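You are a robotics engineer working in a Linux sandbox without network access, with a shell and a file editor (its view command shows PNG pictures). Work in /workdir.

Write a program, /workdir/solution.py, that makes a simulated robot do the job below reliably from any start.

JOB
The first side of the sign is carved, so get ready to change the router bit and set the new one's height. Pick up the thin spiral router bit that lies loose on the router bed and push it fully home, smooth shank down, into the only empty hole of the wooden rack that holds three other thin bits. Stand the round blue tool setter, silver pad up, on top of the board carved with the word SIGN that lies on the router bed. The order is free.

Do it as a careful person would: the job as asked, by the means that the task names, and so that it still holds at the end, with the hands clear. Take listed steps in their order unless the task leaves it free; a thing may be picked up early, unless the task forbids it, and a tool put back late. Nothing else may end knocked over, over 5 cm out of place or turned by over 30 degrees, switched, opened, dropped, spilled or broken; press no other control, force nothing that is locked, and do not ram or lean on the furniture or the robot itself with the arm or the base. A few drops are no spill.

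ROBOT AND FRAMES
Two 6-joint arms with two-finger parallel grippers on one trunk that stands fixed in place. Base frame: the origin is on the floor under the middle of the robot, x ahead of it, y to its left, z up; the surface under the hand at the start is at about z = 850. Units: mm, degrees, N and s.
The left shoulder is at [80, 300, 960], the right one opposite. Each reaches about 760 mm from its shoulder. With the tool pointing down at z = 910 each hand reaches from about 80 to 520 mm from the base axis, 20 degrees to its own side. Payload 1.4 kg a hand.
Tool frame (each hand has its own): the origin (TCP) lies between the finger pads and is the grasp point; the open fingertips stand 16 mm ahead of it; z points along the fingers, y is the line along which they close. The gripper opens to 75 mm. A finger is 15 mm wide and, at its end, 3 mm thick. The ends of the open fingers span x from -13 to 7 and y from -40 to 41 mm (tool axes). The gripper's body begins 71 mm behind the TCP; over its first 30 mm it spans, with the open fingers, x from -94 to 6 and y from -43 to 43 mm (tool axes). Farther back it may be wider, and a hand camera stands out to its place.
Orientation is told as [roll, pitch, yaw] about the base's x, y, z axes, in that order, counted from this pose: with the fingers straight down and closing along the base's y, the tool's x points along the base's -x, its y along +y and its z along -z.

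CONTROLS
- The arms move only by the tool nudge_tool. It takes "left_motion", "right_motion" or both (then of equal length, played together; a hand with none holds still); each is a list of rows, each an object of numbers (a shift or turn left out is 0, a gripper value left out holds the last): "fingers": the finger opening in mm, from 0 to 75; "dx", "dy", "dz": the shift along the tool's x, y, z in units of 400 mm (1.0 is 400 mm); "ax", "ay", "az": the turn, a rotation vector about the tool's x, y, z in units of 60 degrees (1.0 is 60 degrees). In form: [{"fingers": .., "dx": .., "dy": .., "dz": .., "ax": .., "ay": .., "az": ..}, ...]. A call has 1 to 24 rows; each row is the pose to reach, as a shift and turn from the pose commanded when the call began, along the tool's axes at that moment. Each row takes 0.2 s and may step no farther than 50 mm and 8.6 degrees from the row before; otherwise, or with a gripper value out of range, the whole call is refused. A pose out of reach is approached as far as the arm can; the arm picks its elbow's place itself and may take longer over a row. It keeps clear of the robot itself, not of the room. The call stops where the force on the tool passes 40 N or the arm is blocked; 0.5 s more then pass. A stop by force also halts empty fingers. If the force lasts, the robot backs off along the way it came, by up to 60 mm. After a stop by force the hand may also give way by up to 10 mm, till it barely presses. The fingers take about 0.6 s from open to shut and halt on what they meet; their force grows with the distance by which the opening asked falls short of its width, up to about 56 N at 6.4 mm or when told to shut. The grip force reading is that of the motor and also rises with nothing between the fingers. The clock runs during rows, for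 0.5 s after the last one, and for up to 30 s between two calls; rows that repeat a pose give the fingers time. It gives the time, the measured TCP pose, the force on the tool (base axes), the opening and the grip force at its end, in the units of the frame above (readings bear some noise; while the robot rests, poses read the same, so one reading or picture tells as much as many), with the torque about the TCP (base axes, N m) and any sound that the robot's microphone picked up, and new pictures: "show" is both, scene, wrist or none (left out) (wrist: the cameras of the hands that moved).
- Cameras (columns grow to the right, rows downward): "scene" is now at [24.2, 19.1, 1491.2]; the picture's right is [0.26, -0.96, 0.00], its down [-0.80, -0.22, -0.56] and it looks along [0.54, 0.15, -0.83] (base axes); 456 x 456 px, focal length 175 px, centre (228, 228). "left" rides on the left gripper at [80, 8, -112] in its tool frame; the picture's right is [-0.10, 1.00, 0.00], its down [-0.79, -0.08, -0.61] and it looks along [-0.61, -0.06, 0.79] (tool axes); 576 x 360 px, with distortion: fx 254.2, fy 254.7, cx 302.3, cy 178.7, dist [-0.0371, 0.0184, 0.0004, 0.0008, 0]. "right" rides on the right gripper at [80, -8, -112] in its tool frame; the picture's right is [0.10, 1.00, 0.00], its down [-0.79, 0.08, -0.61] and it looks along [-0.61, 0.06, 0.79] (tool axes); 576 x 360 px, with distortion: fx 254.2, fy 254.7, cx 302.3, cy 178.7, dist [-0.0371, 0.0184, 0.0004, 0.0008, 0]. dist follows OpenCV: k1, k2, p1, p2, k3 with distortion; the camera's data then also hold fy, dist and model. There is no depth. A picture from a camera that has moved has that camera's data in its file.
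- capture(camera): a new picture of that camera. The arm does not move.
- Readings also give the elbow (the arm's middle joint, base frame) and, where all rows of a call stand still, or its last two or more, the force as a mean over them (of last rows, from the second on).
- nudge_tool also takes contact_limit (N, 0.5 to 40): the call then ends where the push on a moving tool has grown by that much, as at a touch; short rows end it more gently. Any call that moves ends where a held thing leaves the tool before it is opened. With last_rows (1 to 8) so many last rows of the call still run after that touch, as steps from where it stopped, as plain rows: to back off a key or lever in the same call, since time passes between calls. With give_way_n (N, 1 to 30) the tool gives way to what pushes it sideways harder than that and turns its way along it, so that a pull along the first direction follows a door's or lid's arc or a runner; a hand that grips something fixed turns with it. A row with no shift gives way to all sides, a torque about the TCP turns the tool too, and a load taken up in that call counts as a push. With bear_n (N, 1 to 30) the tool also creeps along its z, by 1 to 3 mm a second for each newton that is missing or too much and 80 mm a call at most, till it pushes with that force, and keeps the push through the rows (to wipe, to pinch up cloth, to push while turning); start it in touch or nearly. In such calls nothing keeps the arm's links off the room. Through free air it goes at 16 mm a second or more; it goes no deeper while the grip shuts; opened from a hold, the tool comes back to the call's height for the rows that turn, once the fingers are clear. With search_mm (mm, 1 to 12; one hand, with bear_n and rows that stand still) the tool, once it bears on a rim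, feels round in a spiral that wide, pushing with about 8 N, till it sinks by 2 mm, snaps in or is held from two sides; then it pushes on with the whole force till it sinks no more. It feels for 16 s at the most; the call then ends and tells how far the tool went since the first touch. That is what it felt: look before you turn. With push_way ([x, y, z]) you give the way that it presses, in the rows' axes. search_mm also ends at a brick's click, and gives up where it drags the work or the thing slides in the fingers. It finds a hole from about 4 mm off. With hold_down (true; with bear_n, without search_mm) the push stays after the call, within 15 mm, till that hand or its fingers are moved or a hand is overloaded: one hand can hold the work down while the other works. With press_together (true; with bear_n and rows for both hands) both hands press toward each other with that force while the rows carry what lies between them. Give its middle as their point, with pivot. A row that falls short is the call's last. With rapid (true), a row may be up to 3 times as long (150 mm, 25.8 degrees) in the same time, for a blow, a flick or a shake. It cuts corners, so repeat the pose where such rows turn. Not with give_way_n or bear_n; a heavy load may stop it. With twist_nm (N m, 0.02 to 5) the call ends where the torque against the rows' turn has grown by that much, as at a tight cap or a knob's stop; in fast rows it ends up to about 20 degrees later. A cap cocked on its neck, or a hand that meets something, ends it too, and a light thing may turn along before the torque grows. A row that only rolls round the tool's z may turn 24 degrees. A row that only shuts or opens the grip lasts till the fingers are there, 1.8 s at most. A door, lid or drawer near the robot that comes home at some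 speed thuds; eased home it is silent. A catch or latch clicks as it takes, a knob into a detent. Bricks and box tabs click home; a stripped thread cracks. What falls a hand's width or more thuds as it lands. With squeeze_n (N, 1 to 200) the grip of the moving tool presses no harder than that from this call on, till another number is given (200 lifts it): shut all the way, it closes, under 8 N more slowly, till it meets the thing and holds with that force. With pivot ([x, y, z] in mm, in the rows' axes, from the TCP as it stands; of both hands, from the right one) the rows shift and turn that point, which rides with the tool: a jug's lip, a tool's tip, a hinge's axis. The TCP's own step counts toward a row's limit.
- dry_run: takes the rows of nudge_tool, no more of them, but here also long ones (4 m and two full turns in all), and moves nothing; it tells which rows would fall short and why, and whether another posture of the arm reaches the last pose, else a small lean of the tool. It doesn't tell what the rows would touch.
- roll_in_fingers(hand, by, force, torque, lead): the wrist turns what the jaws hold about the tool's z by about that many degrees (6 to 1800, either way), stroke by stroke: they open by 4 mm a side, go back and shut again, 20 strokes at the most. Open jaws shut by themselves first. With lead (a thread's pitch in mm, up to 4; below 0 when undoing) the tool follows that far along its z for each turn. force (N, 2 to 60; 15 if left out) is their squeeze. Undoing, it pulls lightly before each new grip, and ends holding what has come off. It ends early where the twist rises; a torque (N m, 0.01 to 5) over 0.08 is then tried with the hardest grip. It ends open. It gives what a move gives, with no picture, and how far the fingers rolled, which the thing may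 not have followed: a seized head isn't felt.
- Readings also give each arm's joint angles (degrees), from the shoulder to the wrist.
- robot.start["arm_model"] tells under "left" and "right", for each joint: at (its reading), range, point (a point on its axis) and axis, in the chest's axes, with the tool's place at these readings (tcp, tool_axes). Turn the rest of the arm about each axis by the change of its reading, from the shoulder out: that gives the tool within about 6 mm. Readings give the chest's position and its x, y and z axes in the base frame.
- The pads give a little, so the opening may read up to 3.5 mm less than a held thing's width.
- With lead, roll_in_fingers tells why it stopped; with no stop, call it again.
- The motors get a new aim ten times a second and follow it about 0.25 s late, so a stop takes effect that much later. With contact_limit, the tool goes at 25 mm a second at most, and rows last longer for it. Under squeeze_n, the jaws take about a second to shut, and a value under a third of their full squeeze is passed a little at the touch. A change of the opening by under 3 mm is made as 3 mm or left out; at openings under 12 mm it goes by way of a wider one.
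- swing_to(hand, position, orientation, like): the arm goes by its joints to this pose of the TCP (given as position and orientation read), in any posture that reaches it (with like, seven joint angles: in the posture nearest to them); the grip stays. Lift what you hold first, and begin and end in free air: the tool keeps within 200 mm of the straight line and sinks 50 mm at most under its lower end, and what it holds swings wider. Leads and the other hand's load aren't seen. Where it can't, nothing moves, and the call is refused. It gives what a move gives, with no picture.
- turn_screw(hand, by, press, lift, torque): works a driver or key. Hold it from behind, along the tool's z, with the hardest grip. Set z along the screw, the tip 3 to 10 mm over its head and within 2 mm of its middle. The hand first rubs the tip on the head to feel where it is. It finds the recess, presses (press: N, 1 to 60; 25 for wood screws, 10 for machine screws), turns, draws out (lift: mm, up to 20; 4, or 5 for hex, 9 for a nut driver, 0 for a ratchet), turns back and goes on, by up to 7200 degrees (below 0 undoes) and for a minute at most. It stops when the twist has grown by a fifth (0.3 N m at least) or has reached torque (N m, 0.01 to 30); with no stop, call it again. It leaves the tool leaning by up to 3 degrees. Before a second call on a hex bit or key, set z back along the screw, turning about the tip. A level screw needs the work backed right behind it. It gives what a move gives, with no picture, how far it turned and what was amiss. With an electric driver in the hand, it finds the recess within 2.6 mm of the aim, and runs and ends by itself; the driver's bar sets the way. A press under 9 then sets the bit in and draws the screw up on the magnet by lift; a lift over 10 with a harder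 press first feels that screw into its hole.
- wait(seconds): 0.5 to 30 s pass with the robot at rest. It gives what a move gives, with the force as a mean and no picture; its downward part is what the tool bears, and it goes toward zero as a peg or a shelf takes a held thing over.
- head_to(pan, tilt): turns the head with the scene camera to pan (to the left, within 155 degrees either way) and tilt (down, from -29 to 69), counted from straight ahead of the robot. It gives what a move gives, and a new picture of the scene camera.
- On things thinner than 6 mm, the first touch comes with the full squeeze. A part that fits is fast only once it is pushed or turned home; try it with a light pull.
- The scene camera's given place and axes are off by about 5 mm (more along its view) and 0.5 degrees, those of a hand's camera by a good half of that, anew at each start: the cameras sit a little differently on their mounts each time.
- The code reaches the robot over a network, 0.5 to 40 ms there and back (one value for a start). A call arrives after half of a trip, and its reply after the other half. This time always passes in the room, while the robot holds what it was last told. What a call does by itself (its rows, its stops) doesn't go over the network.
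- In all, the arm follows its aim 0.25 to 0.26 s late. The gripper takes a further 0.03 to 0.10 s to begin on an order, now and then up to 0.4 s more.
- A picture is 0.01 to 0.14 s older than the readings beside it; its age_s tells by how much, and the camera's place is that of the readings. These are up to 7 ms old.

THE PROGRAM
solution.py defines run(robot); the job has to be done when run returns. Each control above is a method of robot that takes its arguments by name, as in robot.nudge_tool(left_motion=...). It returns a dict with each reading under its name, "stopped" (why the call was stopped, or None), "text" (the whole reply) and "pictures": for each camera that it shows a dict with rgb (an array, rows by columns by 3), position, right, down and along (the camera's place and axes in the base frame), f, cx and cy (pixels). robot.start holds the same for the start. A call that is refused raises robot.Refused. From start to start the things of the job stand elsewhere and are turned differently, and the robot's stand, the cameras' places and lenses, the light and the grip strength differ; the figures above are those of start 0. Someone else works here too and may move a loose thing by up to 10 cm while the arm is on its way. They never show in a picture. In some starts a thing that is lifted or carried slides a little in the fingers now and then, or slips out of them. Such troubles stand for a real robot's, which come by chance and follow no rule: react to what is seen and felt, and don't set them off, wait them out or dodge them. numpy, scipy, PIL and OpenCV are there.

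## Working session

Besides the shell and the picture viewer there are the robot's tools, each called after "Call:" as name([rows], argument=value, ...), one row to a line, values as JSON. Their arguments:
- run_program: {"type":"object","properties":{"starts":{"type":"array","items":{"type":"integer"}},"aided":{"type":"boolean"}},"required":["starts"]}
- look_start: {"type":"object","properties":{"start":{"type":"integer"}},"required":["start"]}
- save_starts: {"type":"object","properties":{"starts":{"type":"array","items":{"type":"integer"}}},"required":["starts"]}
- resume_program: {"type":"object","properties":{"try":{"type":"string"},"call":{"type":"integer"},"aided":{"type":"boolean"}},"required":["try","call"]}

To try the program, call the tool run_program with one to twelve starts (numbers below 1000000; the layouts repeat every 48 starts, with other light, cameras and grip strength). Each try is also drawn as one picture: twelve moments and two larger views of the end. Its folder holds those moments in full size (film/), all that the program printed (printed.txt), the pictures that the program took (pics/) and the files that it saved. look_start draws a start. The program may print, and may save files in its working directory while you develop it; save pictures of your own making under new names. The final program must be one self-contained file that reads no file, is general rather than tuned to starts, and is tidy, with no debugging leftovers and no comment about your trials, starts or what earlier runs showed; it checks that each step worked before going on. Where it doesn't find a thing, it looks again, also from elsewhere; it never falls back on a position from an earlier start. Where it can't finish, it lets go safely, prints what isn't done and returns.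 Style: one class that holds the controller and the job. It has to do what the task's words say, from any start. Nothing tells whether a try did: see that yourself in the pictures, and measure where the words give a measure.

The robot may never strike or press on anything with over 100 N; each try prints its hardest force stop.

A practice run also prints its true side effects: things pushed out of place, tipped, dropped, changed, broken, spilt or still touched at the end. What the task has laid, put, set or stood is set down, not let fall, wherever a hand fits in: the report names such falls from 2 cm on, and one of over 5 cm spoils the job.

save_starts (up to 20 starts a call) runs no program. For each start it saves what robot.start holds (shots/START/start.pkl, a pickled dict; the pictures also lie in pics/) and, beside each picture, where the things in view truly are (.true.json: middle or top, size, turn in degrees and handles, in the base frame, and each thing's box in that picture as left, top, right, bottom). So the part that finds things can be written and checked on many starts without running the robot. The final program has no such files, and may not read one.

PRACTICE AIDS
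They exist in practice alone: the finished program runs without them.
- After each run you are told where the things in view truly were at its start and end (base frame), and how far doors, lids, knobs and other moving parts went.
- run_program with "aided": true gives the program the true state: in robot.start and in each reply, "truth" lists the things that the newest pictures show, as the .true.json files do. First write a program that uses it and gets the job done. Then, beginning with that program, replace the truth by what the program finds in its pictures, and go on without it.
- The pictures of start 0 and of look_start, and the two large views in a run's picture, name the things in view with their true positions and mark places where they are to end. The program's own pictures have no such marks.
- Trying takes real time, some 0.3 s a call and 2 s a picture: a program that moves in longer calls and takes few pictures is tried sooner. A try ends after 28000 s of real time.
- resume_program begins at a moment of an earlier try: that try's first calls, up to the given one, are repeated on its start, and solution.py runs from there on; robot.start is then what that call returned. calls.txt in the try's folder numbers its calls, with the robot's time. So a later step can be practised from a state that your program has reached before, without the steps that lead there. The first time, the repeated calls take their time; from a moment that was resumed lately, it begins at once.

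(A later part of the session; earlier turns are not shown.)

```bash
cd /workdir && cat src/a_vision.py src/c_arm.py src/z_dev.py src/only_bit.py mk.sh lg.sh
```

```text
"""Racks the loose router bit and stands the tool setter on the carved sign.

The left hand moves the setter. The right hand pinches the bit near its cutting end and swings it upright against the
bed's front edge, so that the hand's camera sees both the shank's end and the hole while the bit is lowered.
"""
from itertools import product

import cv2
import numpy as np
from scipy.optimize import least_squares
from scipy.spatial.transform import Rotation
from scipy.special import ndtr

UP = np.array([0.0, 0.0, 1.0])
BED = 850.0
RACK = np.array([122.0, 40.0, 20.0])
SLOTS = np.array([-42.0, -14.0, 14.0, 42.0])
BIT_OUT = 22.0
BIT_LENGTH, BIT_RADIUS = 38.0, 1.6
FLUTE_PITCHES = np.array([4.6, 5.2])
HOLE_DEPTH, HOLE_RADIUS = 16.0, 2.0
SIGN = np.array([221.0, 192.0, 12.0])
SETTER_RINGS = np.array([[27.0, 0.0], [27.0, 9.0], [21.0, 16.0], [17.0, 20.0]])

TOOL_DOWN = np.diag([-1.0, 1.0, -1.0])
JOINTS = [0, 1, 3, 4, 5, 6]
JOINT_MARGIN = np.array([5.0, 5.0, 19.0, 4.0, 5.0, 5.0])
FINGERTIP = np.array([5.6, 0.0, 16.0])
CAMERA_CORNER = np.array([97.0, 0.0, -99.0])
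CLEAR_HEIGHT = BED + 85.0
PARKING = {"left": ([170.0, 470.0, 1000.0], 60.0), "right": ([190.0, -460.0, 1000.0], -55.0)}
PICK_LEAN, PINCH_AT, EASED_GRIP, PECKS = 38.0, 7.0, 15.0, 40


def unit(v):
    return np.asarray(v, float) / np.linalg.norm(v)


def turn(vector):
    """Rotation matrix of a rotation vector in degrees."""
    return Rotation.from_rotvec(np.array(vector, float), degrees=True).as_matrix()


def turn_of(matrix):
    return Rotation.from_matrix(matrix).as_rotvec(degrees=True)


def blur(image, sigma):
    return cv2.GaussianBlur(image, (0, 0), sigma)


def make_view(picture):
    """A picture freed of distortion, with its lens K, axes R and place t."""
    K = np.array([[picture["f"], 0, picture["cx"]], [0, picture.get("fy", picture["f"]), picture["cy"]], [0, 0, 1.0]])
    rgb = np.asarray(picture["rgb"], np.float32)
    if "dist" in picture:
        maps = cv2.initUndistortRectifyMap(K, np.array(picture["dist"], float), None, K, rgb.shape[1::-1], cv2.CV_32FC1)
        rgb = cv2.remap(rgb, *maps, cv2.INTER_CUBIC, borderMode=cv2.BORDER_REPLICATE).clip(0, 255)
    R = Rotation.from_matrix(np.array([picture["right"], picture["down"], picture["along"]], float).T).as_matrix()
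    soft = blur(rgb, 1.0)
    chroma = soft[..., 0] - soft[..., 2]
    hue = (soft[..., 1] - soft[..., 2]) / np.maximum(chroma, 1)
    wood = (chroma > 0.3 * soft[..., 0]) & (chroma > 25) & (hue > 0.35) & (hue < 0.85)
    return dict(rgb=rgb, K=K, R=R, t=np.array(picture["position"], float), hue=hue, wood=wood, hidden=np.zeros_like(wood))


def project(view, points):
    p = (np.asarray(points, float) - view["t"]) @ view["R"] @ view["K"].T
    return p[..., :2] / np.maximum(p[..., 2:], 1e-3)


def rays(view, pixels):
    pixels = np.asarray(pixels, float)
    return np.concatenate([pixels, np.ones_like(pixels[..., :1])], -1) @ np.linalg.inv(view["K"]).T @ view["R"].T


def on_level(view, pixels, z):
    d = rays(view, pixels)
    return view["t"] + d * (z - view["t"][2]) / np.minimum(d[..., 2:], -1e-3)


def plan(view, image, z, centre, half, step, yaw=0.0):
    """The image as seen from above on the level z, and the place of each of its cells."""
    k = np.arange(-half, half + step / 2, step)
    grid = np.stack([*np.meshgrid(k, k), np.zeros((len(k), len(k)))], -1) @ turn(UP * yaw).T + [centre[0], centre[1], z]
    uv = project(view, grid).astype(np.float32)
    return cv2.remap(image.astype(np.float32), uv, None, cv2.INTER_LINEAR), grid


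def find_boards(view, size, tint, centre, half, seen=0.6):
    """Boards of this size whose wood is yellower (tint 1) or redder (tint -1) than all round them.

    Gives (contrast, middle of the top, yaw of the long side), the clearest first."""
    if view["wood"].sum() < 500:
        return []
    step, rim = max(2.0, size[1] / 25), 14.0
    weight = cv2.erode((view["wood"] & ~view["hidden"]).astype(np.float32), np.ones((3, 3)))
    value = np.clip(tint * (view["hue"] - np.median(view["hue"][view["wood"]])), -0.1, 0.1) * weight
    layers = np.dstack([value, weight])
    found = []
    for yaw in range(0, 180, 5):
        top, grid = plan(view, layers, BED + 0.75 * size[2], centre, half + size[0] / 2 + 2 * rim, step, yaw)

        def box(length, width, x, y):
            mean = cv2.blur(top, (int(length / step) | 1, int(width / step) | 1))
            mean = np.roll(mean, (-round(y / step), -round(x / step)), (0, 1))
            return mean[..., 0] / np.maximum(mean[..., 1], 0.05), mean[..., 1]

        inside, share = box(size[0], size[1], 0, 0)
        sides = [box(rim, size[1], s * (size[0] + rim + 8) / 2, 0) for s in (-1, 1)]
        sides += [box(size[0], rim, 0, s * (size[1] + rim + 8) / 2) for s in (-1, 1)]
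        steps = np.array([np.where(part > 0.25, inside - outside, 0.0) for outside, part in sides])
        score = (steps.min(0) + steps.mean(0)) / 2 * np.clip((share - seen) / 0.1, 0, 1)
        score[np.linalg.norm(grid[..., :2] - centre[:2], axis=-1) > half] = 0
        peaks = (score == cv2.dilate(score, np.ones((9, 9)))) & (score > 0.008)
        found += [(float(s), np.array([p[0], p[1], BED + size[2]]), float(yaw)) for s, p in zip(score[peaks], grid[peaks])]
    boards = []
    for board in sorted(found, key=lambda b: -b[0]):
        if all(np.linalg.norm(board[1] - other[1]) > 0.6 * size[0] for other in boards):
            boards.append(board)
    return boards


def darkness(view, size=13):
    """How much darker than the wood round them thin things are, from 0 to 1."""
    level = view["rgb"][..., 0] + view["rgb"][..., 1]
    shape = cv2.getStructuringElement(cv2.MORPH_ELLIPSE, (size, size))
    ground = blur(cv2.morphologyEx(blur(level, 1.0), cv2.MORPH_CLOSE, shape), 1.0)
    return 1 - level / np.maximum(ground, 20)


def segment_distance(points, a, b):
    along = np.clip((points - a) @ (b - a) / max((b - a) @ (b - a), 1e-9), 0, 1)
    return np.linalg.norm(points - a - along[:, None] * (b - a), axis=1)


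def hide(view, a, b, radius):
    """Marks what lies this near to the line between two pixels as hidden."""
    pixels = np.indices(view["hidden"].shape)[::-1].reshape(2, -1).T
    view["hidden"] |= segment_distance(pixels, a, b).reshape(view["hidden"].shape) < radius
    return view


def explain(columns, values):
    """What is left of the values after the best mix of the columns, and that mix."""
    A = np.array(columns).T
    mix = np.linalg.solve(A.T @ A + 1e-3 * np.eye(A.shape[1]), A.T @ values)
    return values - A @ mix, mix


def fit_board(view, size, middle, axes, slots=(), filled=None):
    """Fits a board's outline to the picture, and the holes at these slots along it with the bits that stand in them.

    middle and axes are a guess of the top's middle and the board's axes; filled tells which holes hold a bit, if that
    is known. Gives the fitted pose, how dark each hole is and how much of a bit stands in each."""
    rgb, K, hidden = view["rgb"], view["K"], view["hidden"]
    dark = darkness(view)
    chroma = rgb[..., 0] - rgb[..., 2]
    wood = cv2.morphologyEx(view["wood"].astype(np.uint8), cv2.MORPH_CLOSE, np.ones((9, 9)))
    usable = ~hidden & (cv2.erode(wood, np.ones((3, 3))) > 0)
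    if usable.sum() < 2000:
        return None
    tint = (rgb[..., 1] - rgb[..., 2] - np.median(view["hue"][usable]) * chroma) / np.median(chroma[usable])
    ring = np.array([[1, 1, 0], [-1, 1, 0], [-1, -1, 0], [1, -1, 0]]) * size / 2
    faces = [ring] + [np.array([p, p - size[2] * UP, q - size[2] * UP, q]) for p, q in zip(ring, np.roll(ring, -1, 0))]
    slots = np.outer(slots, [1, 0, 0])
    pose = lambda x: (middle + x[:3], turn(x[3:]) @ axes)

    def pixels_near(x, outlines, width, mask):
        origin, R = pose(x)
        canvas = np.zeros(mask.shape, np.uint8)
        for outline in outlines:
            line = np.round(project(view, origin + outline @ R.T)).clip(-2000, 2000).astype(np.int32)
            cv2.polylines(canvas, [line], True, 1, int(width))
        v, u = np.nonzero((canvas > 0) & mask)
        return np.column_stack([u, v]).astype(float), (v, u)

    def face_columns(x, uv, shown, sigma):
        origin, R = pose(x)
        ramp = (uv - uv.mean(0)) / 100
        columns = [np.ones(len(uv)), ramp[:, 0], ramp[:, 1]]
        for face in shown:
            quad = project(view, origin + face @ R.T)
            edge = np.roll(quad, -1, 0) - quad
            normal = np.column_stack([edge[:, 1], -edge[:, 0]]) / (np.linalg.norm(edge, axis=1)[:, None] + 1e-9)
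            c = ndtr((uv @ normal.T - (quad * normal).sum(1)) / sigma)
            cover = np.maximum(c[:, 0] + c[:, 2] - 1, 0) * np.maximum(c[:, 1] + c[:, 3] - 1, 0)
            columns += [cover] + ([cover * ramp[:, 0], cover * ramp[:, 1]] if face is ring else [])
        return columns

    def bit_columns(x, uv, sigma, filled):
        origin, R = pose(x)
        eye, d = (view["t"] - origin) @ R, rays(view, uv) @ R
        flat = eye[:2] - d[:, :2] * eye[2] / np.minimum(d[:, 2:], -1e-3)
        soft = sigma * np.linalg.norm(eye) / K[0, 0]
        cover = lambda r, radius: ndtr((radius - r) / soft) - ndtr((-radius - r) / soft)
        columns = [np.ones(len(uv))]
        for slot, has_bit in zip(slots[:, :2], filled):
            lower = cover(np.linalg.norm(flat - slot, axis=1), HOLE_RADIUS)
            columns.append(lower)
            for height in (7, 14, 20) if has_bit else ():
                end = eye[:2] + (slot - eye[:2]) * eye[2] / (eye[2] - height)
                upper = np.maximum(cover(segment_distance(flat, slot, end), 1.5), lower)
                columns.append(upper - lower)
                lower = upper
        return columns

    x, mix, every = np.zeros(6), np.zeros((0, 4)), [True] * len(slots)
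    holds = every if filled is None else filled
    for sigma in (5.0, 2.5, 2.0, 1.1, 1.1) if filled is None else (2.0, 1.1, 1.1):
        origin, R = pose(x)
        with_bits = len(slots) > 0 and sigma <= 2
        shown = [f for f in faces if np.cross(f[1] - f[0], f[2] - f[1]) @ ((view["t"] - origin) @ R - f[0]) > 0]
        extra = np.sqrt(max(sigma ** 2 - 1.0, 0.2))
        share = np.maximum(blur(usable.astype(np.float32), extra), 1e-3)
        edge_uv, edge_at = pixels_near(x, shown, 4 * sigma + 6, usable)
        stems = [np.array([s, s + UP * BIT_OUT * has_bit]) for s, has_bit in zip(slots, holds)]
        stem_uv, stem_at = pixels_near(x, stems, 4 * sigma + 10, ~hidden)
        if len(edge_uv) < 300 or len(stem_uv) < 15 * len(slots):
            return None
        thin = max(1, int(sigma))
        edge_uv, edge_value = edge_uv[::thin], (blur(tint * usable, extra) / share)[edge_at][::thin]
        stem_value = blur(dark, extra)[stem_at]

        def misfit(x):
            parts = [explain(face_columns(x, edge_uv, shown, sigma), edge_value)[0] / 0.03]
            if with_bits:
                parts.append(explain(bit_columns(x, stem_uv, sigma, holds), stem_value)[0] / 0.12)
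            return np.concatenate(parts + [x[2:5] / ([6.0, 3.0, 3.0] if sigma <= 2 else [2.0, 0.7, 0.7])])

        x = least_squares(lambda y: misfit(y - 100), x + 100, diff_step=2e-4, max_nfev=12, xtol=1e-4).x - 100
        if with_bits:
            probe_uv, probe_at = pixels_near(x, [np.array([s, s + UP * BIT_OUT]) for s in slots], 14, ~hidden)
            if len(probe_uv) < 60:
                return None
            mix = explain(bit_columns(x, probe_uv, sigma, every), blur(dark, extra)[probe_at])[1][1:].reshape(-1, 4)
            if filled is None:
                holds = list(mix[:, 1:3].mean(1) > 0.2)
    origin, R = pose(x)
    contrast = explain(face_columns(x, edge_uv, shown, sigma), edge_value)[1][3]
    return dict(middle=origin, axes=R, holes=mix[:, 0], stems=mix[:, 1:3].mean(1), tint=contrast)


def as_board(middle, yaw):
    return dict(middle=middle, axes=turn(UP * yaw))


def levelling(board):
    """The turn that takes the error of the arm's readings out of a view, told from a board that lies level."""
    return turn(np.degrees(np.cross(board["axes"][:, 2], UP)))


def tool_axes(heading, lean, roll=0.0):
    """The tool leaning toward a heading, with its camera behind and below (roll 0) or on top (roll 180)."""
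    return Rotation.from_euler("ZYZ", [heading, -lean, roll], degrees=True).as_matrix() @ TOOL_DOWN


def level(heading):
    return np.array([np.cos(np.radians(heading)), np.sin(np.radians(heading)), 0.0])


def heading_of(v):
    return float(np.degrees(np.arctan2(v[1], v[0])))


def arm_model(start, hand):
    m, chest = start["arm_model"][hand], np.array(start["chest position"], float)
    pick = lambda key: np.array(m[key], float)[JOINTS]
    return dict(at=pick("at"), low=pick("range")[:, 0] + JOINT_MARGIN, high=pick("range")[:, 1] - JOINT_MARGIN.clip(0, 5),
                point=pick("point") + chest, axis=np.array([unit(a) for a in pick("axis")]), tcp=np.array(m["tcp"]) + chest,
                R=Rotation.from_matrix(np.array(m["tool_axes"]).T).as_matrix())


def forward(arm, q):
    """Place and axes of the tool at these joint angles, and its Jacobian."""
    R, t, points, axes = np.eye(3), np.zeros(3), [], []
    for point, axis, r in zip(arm["point"], arm["axis"], turn(arm["axis"] * (q - arm["at"])[:, None])):
        points.append(R @ point + t)
        axes.append(R @ axis)
        t, R = t + R @ (point - r @ point), R @ r
    p = R @ arm["tcp"] + t
    return p, R @ arm["R"], np.vstack([np.cross(axes, p - np.array(points)).T, 200 * np.array(axes).T])


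def inverse(arm, p, R, q=None):
    """Joint angles that bring the tool to this pose, or None."""
    q = np.array(arm["at"] if q is None else q, float)
    for _ in range(40):
        at, axes, J = forward(arm, q)
        error = np.r_[p - at, 200 * np.radians(turn_of(R @ axes.T))]
        if np.linalg.norm(error) < 0.2:
            return q
        step = np.degrees(np.linalg.solve(J.T @ J + 100 * np.eye(6), J.T @ error))
        q = np.clip(q + step * min(1, 25 / np.abs(step).max()), arm["low"], arm["high"])
    return None


import pickle, builtins
_f=open('log.txt','w'); _n=[0]
np.set_printoptions(precision=1,suppress=True,linewidth=220,legacy='1.25')
def _r(a):
    if isinstance(a,float): return round(float(a),3)
    if isinstance(a,(list,tuple)): return [_r(x) for x in a]
    if isinstance(a,np.ndarray): return np.round(a,2 if np.abs(a).max(initial=0)<30 else 1).tolist()
    return a
def log(*a):
    _f.write(' '.join(str(_r(x)) for x in a)+'\n'); _f.flush()
_T={}
def _truth(o):
    for t in o.get('truth') or []: _T[t['name']]=t
def rep(c,tag,h='right'):
    o=c.now; _truth(o); s=''
    for n in (('spiral router bit','bit rack') if h=='right' else ('tool setter','carved sign')):
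        t=_T.get(n)
        if t: s+=f" {n.split()[-1]}({','.join(str(int(x)) for x in t['centre'])} yaw{t['yaw']:.0f} tilt{t['tilt']} foot{t['foot_top_z'][0]:.0f})"
    log(f" [{o['time']:.0f}s]",tag,'ft',c.point(h),o[h+'_orientation'],'w',o[h+'_grip_width'],s)
def keep(c,cam,view):
    _n[0]+=1; _truth(c.now)
    v={k:(x.astype(np.uint8) if k=='rgb' else x) for k,x in view.items() if k not in('hue','wood','hidden')}
    pickle.dump(dict(view=v,cam=cam,truth=dict(_T),now={k:x for k,x in c.now.items() if k not in('pictures','truth','arm_model')}),open(f'v{_n[0]:03}.pkl','wb'))
    log(f'  <v{_n[0]:03} {cam}>')
Job.stand_setter=lambda self,attempt:None
#!/bin/bash
cat src/a_vision.py src/b_vision.py src/c_arm.py > core.py
if [ "$1" = final ]; then cat core.py src/d_job.py | grep -vE '^\s*(log|rep|keep)\(' > solution.py
else cat core.py src/d_job.py src/z_dev.py $1 > solution.py; fi
python3 -c "import ast;ast.parse(open('solution.py').read())"
#!/bin/bash
# lg.sh run from to : log with picture numbers folded in
python3 - "$@" <<'P'
import sys,re
t=open(f'/workdir/runs/{sys.argv[1]}/log.txt').read()
t=re.sub(r'  <v0*(\d+) \w+>\n',r'v\1 ',t).replace(', ',',').replace('.0,',',').replace('.0]',']')
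t=re.sub(r' (rack|sign)\([^)]*yaw(180|-180) tilt0 foot850\)','',t).replace('tilt','t').replace('foot','f').replace('yaw','y')
L=t.split('\n'); a,b=(int(x) for x in sys.argv[2:4]) if len(sys.argv)>3 else (0,999)
if len(sys.argv)==3: L=[l for l in L if re.search(sys.argv[2],l)]
print('\n'.join(l[:200] for l in L[a:b]))
P
```

```bash
cd /workdir && cat src/b_vision.py
```

```text
def find_wedge(view, guess, top, left, right):
    """How well a finger's dark wedge matches near this pixel, and the pixel of its tip.

    top is half the width of the tip, and left and right are the slopes of its sides."""
    v, u = np.mgrid[-8:(27 if left == right else 13), -20:21]
    wedge = ndtr((top + left * v + u) / 0.9) * ndtr((top + right * v - u) / 0.9) * ndtr(v / 0.9)
    u0, v0 = np.round(guess).astype(int) - [20 + 16, 8 + 16]
    light = view["rgb"][v0:v0 + len(v) + 32, u0:u0 + 73, 0]
    match = cv2.matchTemplate(np.ascontiguousarray(light), -wedge.astype(np.float32), cv2.TM_CCOEFF_NORMED)
    _, score, _, at = cv2.minMaxLoc(cv2.resize(match, None, fx=5, fy=5, interpolation=cv2.INTER_CUBIC))
    return score, (np.array(at) - 2) / 5 + [u0 + 20, v0 + 8]


def range_fingertips(view, tips):
    """How well the open fingers' tips are seen near these places, and how far their middle is from the camera."""
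    left, right = project(view, tips)
    scores, pixels = zip(find_wedge(view, left, 2.2, 0.78, 0.22), find_wedge(view, right, 2.2, 0.22, 0.78))
    sights = rays(view, pixels)
    depths = np.linalg.lstsq((sights * [[-1], [1]]).T, tips[1] - tips[0], rcond=None)[0]
    return min(scores), np.linalg.norm(depths @ sights) / 2


def hand_mask(shape, tip, slope, opening):
    """The part of a hand camera's picture that the gripper covers; slope is that of the line along which it closes."""
    w = opening
    finger = np.array([[0.88 * w - 4, -3], [0.93 * w + 6, -3], [1.05 * w + 15, 24], [1.6 * w + 74, 96], [1.8 * w + 86, 122],
                       [1.8 * w + 86, 260], [0.8 * w - 4, 260]])
    body = np.array([[-125, 116], [125, 116], [190, 160], [190, 260], [-190, 260], [-190, 160]], float)
    mask = np.zeros(shape, np.uint8)
    for part, rise in ((finger, 0.9 * w * slope), (finger * [-1, 1], -0.9 * w * slope), (body, 0)):
        cv2.fillPoly(mask, [np.round(part + tip + [0, rise]).astype(np.int32)], 1)
    return mask > 0


def find_front_edge(view, z, centre, half):
    """Where the bed's light top meets its darker front face: a point of that edge and the heading across it."""
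    layers = np.dstack([np.log(view["rgb"][..., 0] + view["rgb"][..., 1] + 10), view["wood"] & ~view["hidden"]])
    step = max(1.0, half / 80)
    best = (0.15, None)
    for yaw in np.arange(-15, 15.1, 1.0):
        top, grid = plan(view, layers, z, centre, half, step, yaw)
        good = cv2.erode((top[..., 1] > 0.99).astype(np.uint8), np.ones((1, 7)))[:, 2:-2]
        rise = np.clip(top[:, 4:, 0] - top[:, :-4, 0], -0.2, 1.0) * good
        score = blur(rise.sum(0)[None] / np.maximum(good.sum(0), 0.4 * len(top)), 1.0)[0]
        i = int(np.argmax(score))
        if score[i] > best[0]:
            best = (score[i], (grid[len(grid) // 2, i + 2], float(yaw)))
    return best[1]


def blueness(view):
    soft = blur(view["rgb"], 0.8)
    return (soft[..., 2] - soft[..., 0]) / (soft[..., 2] + soft[..., 0] + 10)


def find_blue_spots(view, centre, half):
    """Places on the bed with something bluish of about the setter's size and wood round it, the bluest first."""
    top, grid = plan(view, np.dstack([blueness(view), view["wood"]]), BED + 12, centre, half, 4.0)
    radius = 4.0 * np.hypot(*np.mgrid[-14:15, -14:15])
    mean = lambda part: cv2.filter2D(top, -1, part / part.sum())
    inside, round_it = mean(radius < 22), mean((radius > 42) & (radius < 56))
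    score = (inside[..., 0] + 0.25) * np.clip(2 * round_it[..., 1] - 0.6, 0, 1) * (inside[..., 1] < 0.3)
    peaks = (score == cv2.dilate(score, np.ones((15, 15)))) & (score > 0.03)
    return list(grid[peaks][np.argsort(-score[peaks])] - 12 * UP)


def fit_setter(view, foot):
    """Fits the setter's outline to where the wood's colour ends: its foot, and the share of the outline that fits."""
    shape = np.array([level(a) * radius + UP * z for a in range(0, 360, 6) for radius, z in SETTER_RINGS])
    layers = np.dstack([blur(view["rgb"][..., 0] - view["rgb"][..., 2], 0.7), view["hidden"]]).astype(np.float32)
    for span in (14, 7, 4, 3):
        rim = shape[cv2.convexHull(project(view, foot + shape).astype(np.float32), returnPoints=False)[:, 0]]
        uv = project(view, foot + rim)
        along = np.roll(uv, -1, 0) - np.roll(uv, 1, 0)
        out = along[:, ::-1] * [1, -1] / np.linalg.norm(along, axis=1)[:, None]
        steps = np.arange(-span - 1, span + 1.1, 0.25)
        cuts = cv2.remap(layers, (uv[:, None] + out[:, None] * steps[:, None]).astype(np.float32), None, cv2.INTER_LINEAR)
        rise = (cuts[:, 8:, 0] - cuts[:, :-8, 0]) * (cuts[:, 8:, 1] == 0)
        clear = rise.max(1) > max(5.0, 0.4 * np.median(rise.max(1)))
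        if clear.sum() < 20:
            return foot, 0.0
        edge = uv + out * steps[4 + rise.argmax(1), None]
        misfit = lambda p: np.r_[((project(view, p + rim) - edge) * out).sum(1)[clear], 0.1 * (p[2] - BED)]
        foot = least_squares(misfit, foot, loss="cauchy", f_scale=span / 4).x
    return foot, float((np.abs(misfit(foot)[:-1]) < 1.2).sum() / len(rim))


def find_setter(view):
    """The middle of the foot of a blue disc of the setter's shape with its grey pad up, or None."""
    blue = blueness(view)
    bluish = cv2.morphologyEx(((blue > -0.03) & ~view["hidden"]).astype(np.uint8), cv2.MORPH_CLOSE, np.ones((5, 5)))
    count, labels, stats, _ = cv2.connectedComponentsWithStats(cv2.morphologyEx(bluish, cv2.MORPH_OPEN, np.ones((3, 3))))
    best = (0.55, None)
    for i in range(1, count):
        middle = stats[i, :2] + stats[i, 2:4] / 2
        guess = on_level(view, middle, BED + 9) - 9 * UP
        size = stats[i, 2:4].max() / (2 * SETTER_RINGS[0, 0] * view["K"][0, 0] / np.linalg.norm(guess - view["t"]))
        if stats[i, 4] < 100 or not 0.55 < size < 1.8:
            continue
        tint = np.percentile(blue[labels == i], 80)
        foot, fit = fit_setter(view, guess) if tint > 0.06 else (None, 0.0)
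        if fit > best[0] and abs(foot[2] - BED) < 45:
            pad = project(view, foot + SETTER_RINGS[-1, 1] * UP + [8 * level(a) for a in range(0, 360, 30)])
            if np.median(cv2.remap(blue, pad[None].astype(np.float32), None, cv2.INTER_LINEAR)) < tint - 0.05:
                best = (fit, foot)
    return best[1]


def steel(view, size):
    """Like darkness, but also high where a thin thing glints."""
    chroma = blur(view["rgb"][..., 0] - view["rgb"][..., 2], 0.6)
    shape = cv2.getStructuringElement(cv2.MORPH_ELLIPSE, (size, size))
    ground = blur(cv2.morphologyEx(blur(chroma, 1.0), cv2.MORPH_CLOSE, shape), 1.0)
    return np.maximum(darkness(view, size), 0.9 - chroma / np.maximum(ground, 10))


def find_bits(view, z):
    """Thin steel rods of the bit's size that lie alone on the level z, the clearest first: (one end, other end)."""
    mark = blur(steel(view, 15), 0.7)
    count, labels, stats, _ = cv2.connectedComponentsWithStats(((mark > 0.2) & ~view["hidden"]).astype(np.uint8))
    found = []
    for i in range(1, count):
        if not 20 <= stats[i, 4] <= 1200:
            continue
        blob = (labels == i).astype(np.uint8)
        strength = np.percentile(mark[blob > 0], 85)
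        pixels = np.argwhere((blob > 0) & (mark > 0.5 * strength))[:, ::-1]
        rim = cv2.dilate(blob, np.ones((11, 11))) > cv2.dilate(blob, np.ones((7, 7)))
        bed = rim & view["wood"] & ~view["hidden"]
        if len(pixels) < 15 or blob[[1, -2]].any() or blob[:, [1, -2]].any() or bed.sum() < 0.7 * rim.sum():
            continue
        if abs(view["hue"][bed].mean() - np.median(view["hue"][view["wood"]])) > 0.032:
            continue
        middle = pixels.mean(0)
        axes = np.linalg.svd(pixels - middle, full_matrices=False)[2]
        along, width = (pixels - middle) @ axes[0], 3.5 * ((pixels - middle) @ axes[1]).std()
        sight = unit(rays(view, middle))
        expected = 2 * BIT_RADIUS * view["K"][0, 0] * max(-sight[2], 0.05) / (view["t"][2] - z)
        trim = 0.5 * expected * np.hypot(*sight[:2]) * abs(axes[0, 1]) - 0.3
        ends = on_level(view, middle + np.outer([along.min() + trim, along.max() - trim], axes[0]), z + BIT_RADIUS)
        length = np.linalg.norm(ends[1] - ends[0])
        clear = strength * np.exp(-((length - BIT_LENGTH) * -sight[2] / 11) ** 2)
        if clear > 0.25 and 24 < length < 58 and width < 1.25 * expected + 2.2 and expected > 1.8 and sight[2] < -0.2:
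            found.append((clear, ends))
    return [ends for _, ends in sorted(found, key=lambda f: -f[0])]


def flutes_first(view, ends, length=BIT_LENGTH):
    """Above zero if the bit between these ends ripples at the flutes' pitch toward the first, else below zero."""
    a, b = project(view, ends)
    along, ripple = np.arange(0, 14.1, 0.25), []
    across = np.arange(-5, 5.1, 0.5)[:, None, None] * unit(b - a)[::-1] * [1, -1]
    trend = np.vander(along, 3)
    waves = np.hanning(len(along) + 16)[8:-8, None] * np.exp(2j * np.pi * along[:, None] / FLUTE_PITCHES)
    for start in (1.5, length - 15.5):
        uv = project(view, ends[0] + np.outer(start + along, ends[1] - ends[0]) / length) + across
        strip = cv2.remap(view["rgb"], uv.astype(np.float32), None, cv2.INTER_CUBIC)
        matt = strip[..., 0] - np.maximum(strip[..., 2] - np.median(strip[[0, -1], :, 2]), 0)
        ripple.append(np.linalg.norm((matt - matt @ trend @ np.linalg.pinv(trend)) @ waves))
    return float(np.log(ripple[0] / ripple[1]))


def trace_rod(view, a, b, spread, slant):
    """Finds a dark rod that lies about on the line from pixel a to pixel b: the pixels of its two ends, or None."""
    layers = blur(view["rgb"] @ np.float32([[1, 1], [1, 0], [0, -1]]), 0.7)
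    way, steps = unit(b - a), np.arange(0, np.linalg.norm(b - a), 0.5)
    side = np.array([-way[1], way[0]])
    best = (2.0, None)
    for offset, slope in product(np.arange(-spread, spread + 0.1), np.arange(-slant, slant + 0.01, 0.03)):
        line = a + np.outer(steps, way) + np.outer(offset + slope * (steps - steps.mean()), side)
        cuts = (line + np.array([-6, 0, 6])[:, None, None] * side).astype(np.float32)
        left, rod, right = cv2.remap(layers, cuts, None, cv2.INTER_LINEAR)
        ridge = ([1.0, 0.9] - 2 * rod / np.maximum(left + right, [40, 20])).max(1)
        total = np.cumsum(np.minimum(ridge, 0.35) + 0.1 * ridge - 0.25)
        gain = total - np.minimum.accumulate(total)
        end = int(np.argmax(gain))
        if gain[end] > best[0]:
            best = (gain[end], line[[np.argmin(total[:end + 1]), end]])
    return best[1]


def fit_end(view, end, toward, radius):
    """The pixel of the middle of a steel rod's end, to a part of a pixel, from where its outline about ends."""
    back = unit(toward - end)
    guess = end + radius * back
    uv = np.round(guess) + np.mgrid[-12:13, -12:13].reshape(2, -1).T
    uv = uv[segment_distance(uv, guess - back, guess + 5 * back) < radius + 3.5]
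    pixels = view["rgb"][uv[:, 1].astype(int), uv[:, 0].astype(int)]
    chroma = (pixels[:, 0] - pixels[:, 2]) / np.percentile(pixels[:, 0] - pixels[:, 2], 80)
    ramp = (uv - guess) / 10

    def misfit(x):
        away = segment_distance(uv, guess + x[:2], guess + x[:2] + 20 * back + x[2] * back[::-1] * [1, -1])
        rod = ndtr((radius - away) / abs(x[3])) - ndtr((-radius - away) / abs(x[3]))
        return np.r_[explain([np.ones(len(uv)), ramp[:, 0], ramp[:, 1], rod], chroma)[0], [0.02, 0.02, 0.05, 0.2] * (x - [0, 0, 0, 1])]

    return guess + least_squares(lambda y: misfit(y - 100), [100, 100, 100, 101.0], diff_step=2e-4, max_nfev=30).x[:2] - 100


def gauge_bit(view, ends, touch):
    """The ends of the bit that lies about here, with the fingertips on the bed astride it, or None.

    The camera looks along the bit at a low angle, so the bit's length tells how the camera is truly pitched."""
    ends = np.column_stack([ends[:, :2], [touch[2]] * 2])
    a, b = project(view, ends)
    pixels = trace_rod(view, a - 12 * unit(b - a), b + 12 * unit(b - a), 12, 0.27)
    if pixels is None or not 0.65 < np.linalg.norm(pixels[1] - pixels[0]) / (np.linalg.norm(b - a) + 5) < 1.35:
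        return None
    radii = BIT_RADIUS * view["K"][0, 0] / ((ends - view["t"]) @ view["R"][:, 2])
    pixels = [fit_end(view, pixels[0], pixels[1], radii[0]), fit_end(view, pixels[1], pixels[0], radii[1])]
    side, best = unit(np.cross(touch - view["t"], UP)), (np.inf, None)
    for pitch in np.arange(-10, 10.01, 0.1):
        tipped = turn(side * pitch)
        found = on_level(dict(view, R=tipped @ view["R"], t=touch + tipped @ (view["t"] - touch)), pixels, touch[2] + BIT_RADIUS)
        miss = np.hypot((np.linalg.norm(found[1] - found[0]) - BIT_LENGTH) / 2, pitch / 5)
        if miss < best[0]:
            best = (miss, touch + (found - touch) @ tipped)
    return best[1] if best[0] < 3 else None
```

```bash
cd /workdir && sed -n 283,356p src/d_job.py
```

```text
        places = [np.r_[place[:2], BED + 45] for place in (foot, self.sign["middle"])]
        self.setter_lean = max(self.least_lean("left", p + 15 * level(self.facing("left", p)), self.facing("left", p)) for p in places)
        log("lean", self.setter_lean)
        self.take_setter(foot)
        rep(self, "gripped", "left")
        self.see_sign()
        self.set_setter_down(self.sign["middle"])
        if not self.setter_is_on_sign():
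            raise RuntimeError("the setter is not seen standing in the middle of the sign")

    # Finding and taking the bit

    def hole(self):
        return self.rack["middle"] + SLOTS[self.slot] * self.rack["axes"][:, 0]

    def see_rack(self, view, near):
        """Takes the pose of a rack with three bits, or four once it is known, from a view of the right hand."""
        for _, middle, yaw in find_boards(view, RACK, -1, near, 130)[:2]:
            axes = turn(UP * yaw)
            if self.rack and axes[:, 0] @ self.rack["axes"][:, 0] < 0:
                axes = turn(UP * 180) @ axes
            rack = fit_board(view, RACK, middle, axes, SLOTS)
            log("rack", rack and [rack[k] for k in ("middle", "stems", "holes", "tint")])
            if rack is None or rack["tint"] > -0.025:
                continue
            empty = np.flatnonzero(rack["stems"] < 0.25)
            if len(empty) == 1 and rack["holes"][empty[0]] > 0.3:
                self.rack, self.slot = rack, int(empty[0])
                return True
            if len(empty) == 0 and self.rack and np.linalg.norm(rack["middle"] - near) < 50:
                self.rack = rack
                return True
        return False

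    def locate_rack(self, attempt):
        """Looks for the rack where it was, then wherever the head sees such a board; gives the view that shows it."""
        self.grip("right", 75)
        for from_head in (False, True)[self.rack is None:]:
            places = [board[1] for board in self.boards(self.overview(attempt), RACK, -1, "right")[:3]] if from_head else [self.rack["middle"]]
            log("rack places", places)
            for place in places:
                view = self.look_at("right", place + 15 * level(self.facing("right", place)), 90, [0, 15, -15][attempt % 3])
                if self.see_rack(view, place):
                    return view
        raise RuntimeError("the rack is not to be seen")

    def from_rack(self, places):
        ends = self.rack["middle"] + np.outer(SLOTS[[0, -1]], self.rack["axes"][:, 0])
        return segment_distance(np.array(places)[:, :2], *ends[:, :2])

    def clear_spot(self, depth):
        """A place before the right arm, this far behind the bed's edge, away from the rack and the loose bit."""
        across, side = level(self.edge[1]), level(self.edge[1] + 90)
        places = [self.edge[0] + across * depth + side * (y - self.edge[0][1]) for y in (-220, -160, -280, -100, -340)]
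        room = self.from_rack(places)
        if self.bit_place is not None and not self.holding["right"]:
            room = np.minimum(room, np.linalg.norm(np.array(places) - self.bit_place, axis=1))
        return places[int(np.argmax(np.minimum(room, 80)))]

    def bits_in(self, view):
        return [ends for ends in find_bits(view, BED) if self.on_bed(ends.mean(0), -20) and self.from_rack(ends).min() > 15]

    def examine_bit(self, ends):
        """Looks closely at what seems to be the bit: its fluted end and its other end, or None."""
        evidence = 0.0
        for gap, aside in ((62, 0), (38, 20), (38, -20), (30, 0)):
            middle = ends.mean(0)
            view = self.look_at("right", middle + 22 * level(self.facing("right", middle)), gap, aside, BED + 55)
            seen = sorted(self.bits_in(view), key=lambda e: np.linalg.norm(e.mean(0) - middle))
            log("close look", [e.ravel() for e in seen])
            if not seen or np.linalg.norm(seen[0].mean(0) - middle) > 130:
                return None
            moved = np.linalg.norm(seen[0].mean(0) - middle) > 25
            ends = seen[0] if (seen[0][1] - seen[0][0]) @ (ends[1] - ends[0]) > 0 else seen[0][::-1]
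```

Call:
run_program(starts=[34,22], aided=true)

```text
start 34: the program ran to its end; ended at 1157 s after 1132 calls; force stops 0; side effects: none; picture: runs/028_start34/film.png
truly, at the start (base frame, mm): spiral router bit middle [619.0, -130.0, 852.0], turned 90.0 degrees; front bit rack hole top [630.0, -228.0, 854.0], turned 180.0 degrees; tool setter middle [512.0, 120.0, 858.0], turned 145.0 degrees; carved sign middle [589.0, 368.0, 856.0], turned 57.0 degrees; tool setter pad middle [512.0, 120.0, 868.0], slid to -0.0 (shut 0.0, open 3.0); bit rack middle [630.0, -270.0, 860.0], turned 180.0 degrees; hold-down clamp middle [811.0, 221.0, 860.0], turned 91.0 degrees; collet spanner middle [823.0, -298.0, 852.0], turned 0.0 degrees; program dial middle [785.0, -515.0, 909.0], turned to 180.0 degrees (shut 0.0, open 180.0)
truly, at the end (base frame, mm): spiral router bit middle [658.0, -253.0, 871.0], turned 24.0 degrees; front bit rack hole top [660.0, -251.0, 854.0], turned 152.0 degrees; tool setter middle [512.0, 120.0, 858.0], turned 145.0 degrees; carved sign middle [589.0, 368.0, 856.0], turned 57.0 degrees
truly, parts that move: tool setter pad slides from 0 (shut) to 3 (open) mm: -0 at the start, -0 to -0 on the way, -0 at the end; program dial turns from 0 (shut) to 180 (open) degrees: 180 at the start, 180 to 180 on the way, 180 at the end; power switch turns from 0 (shut) to 90 (open) degrees: 0 at the start, 0 to 0 on the way, 0 at the end; emergency stop button slides from 0 (shut) to 8 (open) mm: 0 at the start, 0 to 0 on the way, 0 at the end; forward jog key slides from 0 (shut) to 3 (open) mm: -0 at the start, -0 to -0 on the way, -0 at the end; down jog key slides from 0 (shut) to 3 (open) mm: -0 at the start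, -0 to -0 on the way, -0 at the end; right jog key slides from 0 (shut) to 3 (open) mm: -0 at the start, -0 to -0 on the way, -0 at the end; up jog key slides from 0 (shut) to 3 (open) mm: -0 at the start, -0 to -0 on the way, -0 at the end
Not done: the spiral bit is not home in the rack (the fingers didn't get astride the bit).

start 22: the program ran to its end; ended at 116 s after 103 calls; force stops 0; side effects: none; picture: runs/028_start22/film.png
truly, at the start (base frame, mm): spiral router bit middle [419.0, -230.0, 852.0], turned 90.0 degrees; front bit rack hole top [430.0, -328.0, 854.0], turned 180.0 degrees; tool setter middle [297.0, 151.0, 858.0], turned 78.0 degrees; carved sign middle [453.0, 326.0, 856.0], turned -101.0 degrees; bit rack middle [430.0, -370.0, 860.0], turned 180.0 degrees; ball-nose router bit middle [430.0, -384.0, 873.0], turned 180.0 degrees; fine router bit middle [430.0, -412.0, 873.0], turned 180.0 degrees; tool setter pad middle [297.0, 151.0, 868.0], slid to -0.0 (shut 0.0, open 3.0); pin block middle [605.0, -175.0, 860.0], turned -90.0 degrees; collet spanner middle [623.0, -398.0, 852.0], turned 0.0 degrees; left jog key middle [595.0, -476.0, 903.0], slid to -0.0 (shut 0.0, open 3.0); forward jog key middle [570.0, -503.0, 903.0], slid to -0.0 (shut 0.0, open 3.0); wing nut middle [609.0, 121.0, 876.0], turned -90.0 degrees; hold-down clamp middle [611.0, 121.0, 860.0], turned 91.0 degrees; clamp bolt middle [609.0, 121.0, 863.0], turned -90.0 degrees; back jog key middle [620.0, -503.0, 903.0], slid to -0.0 (shut 0.0, open 3.0)
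truly, at the end (base frame, mm): spiral router bit middle [431.0, -328.0, 873.0], turned 178.0 degrees; front bit rack hole top [430.0, -328.0, 854.0], turned 180.0 degrees; tool setter middle [297.0, 151.0, 858.0], turned 78.0 degrees; carved sign middle [453.0, 326.0, 856.0], turned -101.0 degrees; fine router bit middle [430.0, -412.0, 873.0], turned 180.0 degrees; ball-nose router bit middle [430.0, -384.0, 873.0], turned 180.0 degrees; engraving router bit middle [430.0, -356.0, 873.0], turned 180.0 degrees; bit rack middle [430.0, -370.0, 860.0], turned 180.0 degrees; tool setter pad middle [297.0, 151.0, 868.0], slid to -0.0 (shut 0.0, open 3.0); forward jog key middle [570.0, -503.0, 903.0], slid to -0.0 (shut 0.0, open 3.0); down jog key middle [566.0, -558.0, 903.0], slid to -0.0 (shut 0.0, open 3.0); left jog key middle [595.0, -476.0, 903.0], slid to -0.0 (shut 0.0, open 3.0); right jog key middle [595.0, -530.0, 903.0], slid to -0.0 (shut 0.0, open 3.0); program dial middle [585.0, -615.0, 909.0], turned to 180.0 degrees (shut 0.0, open 180.0); back jog key middle [620.0, -503.0, 903.0], slid to -0.0 (shut 0.0, open 3.0)
truly, parts that move: tool setter pad slides from 0 (shut) to 3 (open) mm: -0 at the start, -0 to -0 on the way, -0 at the end; left jog key slides from 0 (shut) to 3 (open) mm: -0 at the start, -0 to -0 on the way, -0 at the end; forward jog key slides from 0 (shut) to 3 (open) mm: -0 at the start, -0 to -0 on the way, -0 at the end; back jog key slides from 0 (shut) to 3 (open) mm: -0 at the start, -0 to -0 on the way, -0 at the end; right jog key slides from 0 (shut) to 3 (open) mm: -0 at the start, -0 to -0 on the way, -0 at the end; down jog key slides from 0 (shut) to 3 (open) mm: -0 at the start, -0 to -0 on the way, -0 at the end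; home key slides from 0 (shut) to 3 (open) mm: -0 at the start, -0 to -0 on the way, -0 at the end; up jog key slides from 0 (shut) to 3 (open) mm: -0 at the start, -0 to -0 on the way, -0 at the end
```

```bash
cd /workdir && ./lg.sh 028_start34 'lying|racking|top|peck|landed|TROU|depth|home|rele|height|laid|range|over rack|square|pinch' | cut -c1-170 | head -150
```

```text
range 0.536 139.069
pinch off [-4.2,-1.87,1.62] length 38.043
pinch off [1.82,-1.47,1.59] length 38.062
lying [[2.98,-1.4,-4.53],[-26.43,-1.67,19.63]]
 [62s] pinched ft [612.2,-126.8,855.7] [0.4,-39.7,0] w 1.5  bit(621,-130,852 y90 t90 f850)
v6 racking [19.712,-57] 50.602
 [73s] over rack ft [599.9,-233.7,943.3] [1.3,50.5,124] w 1.5  bit(601,-239,927 y-129 t176 f908)
 [75s] square ft [629.2,-220.2,951.1] [0.2,50.9,123.3] w 1.5  bit(629,-226,932 y-129 t176 f913)
TROUBLE the rack is not seen under the bit
 [108s] laid ft [533.2,-218.1,888.1] [0.7,-38.2,9.6] w 15.9  bit(542,-219,851 y100 t90 f849)
range 0.552 136.197
pinch off [0.74,2.23,1.61] length 37.943
lying [[3.84,2.36,-5.18],[-25.64,1.59,18.69]]
 [142s] pinched ft [537.2,-222.7,854.8] [-1.1,-40.5,10.8] w 1.5  bit(546,-225,852 y98 t87 f849)
v15 racking [18.942,-57] 50.994
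 [152s] over rack ft [605.3,-236,954.9] [0.1,50.9,123.2] w 1.5  bit(607,-241,938 y-123 t176 f919)
 [154s] square ft [628.8,-219.7,946] [0.7,50.8,123.9] w 1.5  bit(630,-225,929 y-122 t176 f910)
 [155s] square ft [627.8,-219.7,933.2] [-2.6,51.5,121.4] w 1.5  bit(630,-225,916 y-122 t177 f897)
top [626.7,-209.9,873.7] seen [626.1,-217.9,887]
 [194s] top ft [624.4,-211.4,905.3] [-8.1,53.7,116.7] w 1.5  bit(628,-216,889 y-122 t176 f870)
peck 0 off [-1.31,12.05,0.09] aim [0,-0,0] z 873.713 height -11.058
   landed [1.17,-0.05,0.51]
peck 1 off [0.1,1.17,0.03] aim [0.06,-0.08,0] z 874.221 height -12.39
   landed [1.91,-0.63,-0.2]
peck 2 off [1.07,0.54,0.04] aim [-0.02,-0.14,0] z 873.772 height -10.295
   landed [2.41,-0.92,-0.36]
peck 3 off [1.12,0.24,0.03] aim [-0.02,-0.14,0] z 873.413 height -11.2
   landed [2.91,-1.7,-0.76]
peck 4 off [2.04,-1.44,0.05] aim [-0.02,-0.14,0] z 872.985 height -10.933
   landed [2.63,-0.65,-0.18]
peck 5 off [5.4,-1.42,0.17] aim [-0.02,-0.14,0] z 873.535 height -9.216
   landed [1.1,-0.8,0.63]
peck 6 off [0.7,-1.68,0.02] aim [-0.08,-0.06,0] z 874.161 height -11.074
   landed [0.84,-0.03,0.24]
peck 7 off [0.43,-0.47,0.01] aim [-0.39,0.21,0] z 873.777 height -10.761
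   landed [2.01,-1.05,0.14]
peck 8 off [0.23,1.92,0.03] aim [-0.39,0.21,0] z 873.674 height -10.664
   landed [2.3,-1.5,-0.31]
peck 9 off [0.4,-1.09,0.01] aim [-0.39,0.21,0] z 873.363 height -10.67
   landed [1.9,-0.79,-0.44]
peck 10 off [0.52,-0.02,0.02] aim [-0.45,0.29,0] z 873.233 height -10.773
   landed [3.78,-1.25,-0.32]
peck 11 off [1.41,0.2,0.04] aim [-0.45,0.29,0] z 873.352 height -10.332
   landed [3.25,-1.16,-0.39]
peck 12 off [1.84,-0.74,0.06] aim [-0.45,0.29,0] z 872.971 height -11.938
   landed [0.91,0.09,0.24]
peck 13 off [0.85,-0.01,0.03] aim [-0.45,0.29,0] z 873.589 height -10.074
   landed [0.75,-0.03,0.44]
peck 14 off [0.73,1.5,0.03] aim [-0.45,0.29,0] z 873.788 height -10.993
   landed [1.84,-0.97,0.03]
peck 15 off [0.62,0.52,0.02] aim [-0.53,0.23,0] z 873.377 height -11.24
   landed [1.98,-0.66,0.12]
peck 16 off [1.14,0.15,0.04] aim [-0.53,0.23,0] z 873.496 height -10.911
   landed [3.07,-0.03,-0.08]
peck 17 off [1.27,0.93,0.04] aim [-0.53,0.23,0] z 873.416 height -9.299
   landed [3.98,-2.18,-0.81]
peck 18 off [1.58,-0.91,0.05] aim [-0.53,0.23,0] z 872.688 height -11.794
   landed [4.24,-2.71,-1.5]
peck 19 off [1.55,-1.37,0.05] aim [-0.53,0.23,0] z 871.913 height -10.675
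   landed [3.78,-2.04,-1.24]
peck 20 off [2.1,-0.75,0.07] aim [-0.53,0.23,0] z 872.137 height -11.047
   landed [3.25,-2.47,-0.33]
peck 21 off [0.22,-0.92,0.01] aim [-0.53,0.23,0] z 872.353 height -11.596
   landed [2.96,-1.36,-0.52]
peck 22 off [0.97,-0.45,0.04] aim [-0.53,0.23,0] z 871.834 height -11.156
   landed [1.39,-1.3,0.22]
peck 23 off [0.37,-0.68,0.02] aim [-0.53,0.23,0] z 872.357 height -11.591
   landed [0.81,0.11,0.4]
peck 24 off [0.62,-0.23,0.02] aim [-0.59,0.32,0] z 872.534 height -12.303
   landed [2.48,-0.85,-0.21]
peck 25 off [1.35,1.1,0.05] aim [-0.59,0.32,0] z 872.139 height -11.663
   landed [2.53,-1.61,-0.42]
peck 26 off [0.92,-0.23,0.03] aim [-0.59,0.32,0] z 871.929 height -12.86
   landed [2.57,-1.42,-0.15]
peck 27 off [0.9,-0.7,0.03] aim [-0.59,0.32,0] z 871.984 height -12.688
   landed [1.81,-0.62,-0.12]
peck 28 off [-0.34,0.18,-0.02] aim [-0.8,0.78,0] z 872.016 height -12.078
   landed [2.21,-1.1,-0.3]
peck 29 off [0.61,0.01,0.02] aim [-0.86,0.86,0] z 871.712 height -11.942
   landed [2.13,-1.59,-0.78]
peck 30 off [-0.07,0.39,-0.01] aim [-0.92,0.94,0] z 871.203 height -11.616
   landed [2.26,-1.07,-0.46]
peck 31 off [-0.44,0.75,-0.02] aim [-1.06,0.97,0] z 871.468 height -12.564
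   landed [3.95,-0.37,-0.3]
peck 32 off [2.23,1,0.09] aim [-1.06,0.97,0] z 871.41 height -12.026
   landed [4.49,-1.64,-1.28]
peck 33 off [1.42,0.07,0.05] aim [-1.06,0.97,0] z 870.192 height -12.665
   landed [2.99,-1.68,-0.93]
peck 34 off [-0.52,0.93,-0.03] aim [-0.77,-0.3,0] z 870.481 height -12.557
   landed [3.57,-1.33,0.13]
peck 35 off [0.69,-1.08,0.04] aim [-0.77,-0.3,0] z 871.333 height -13.368
   landed [2.03,-1.09,-0.05]
peck 36 off [-0.69,-0.9,-0.03] aim [-1.18,0.63,0] z 871.286 height -13.53
   landed [2.82,-1.66,-0.33]
peck 37 off [-0.41,0.56,-0.02] aim [-1.25,1.07,0] z 870.957 height -12.845
   landed [1.08,-0.68,0.29]
peck 38 off [-0.87,0.74,-0.04] aim [-1.18,1.49,0] z 871.246 height -13.387
TROUBLE the right arm stopped: stopped in row 2 (right hand): the held thing left the tool; the commanded pose is now the measured one
range 0.375 126.797
TROUBLE the fingers didn't get astride the bit
```

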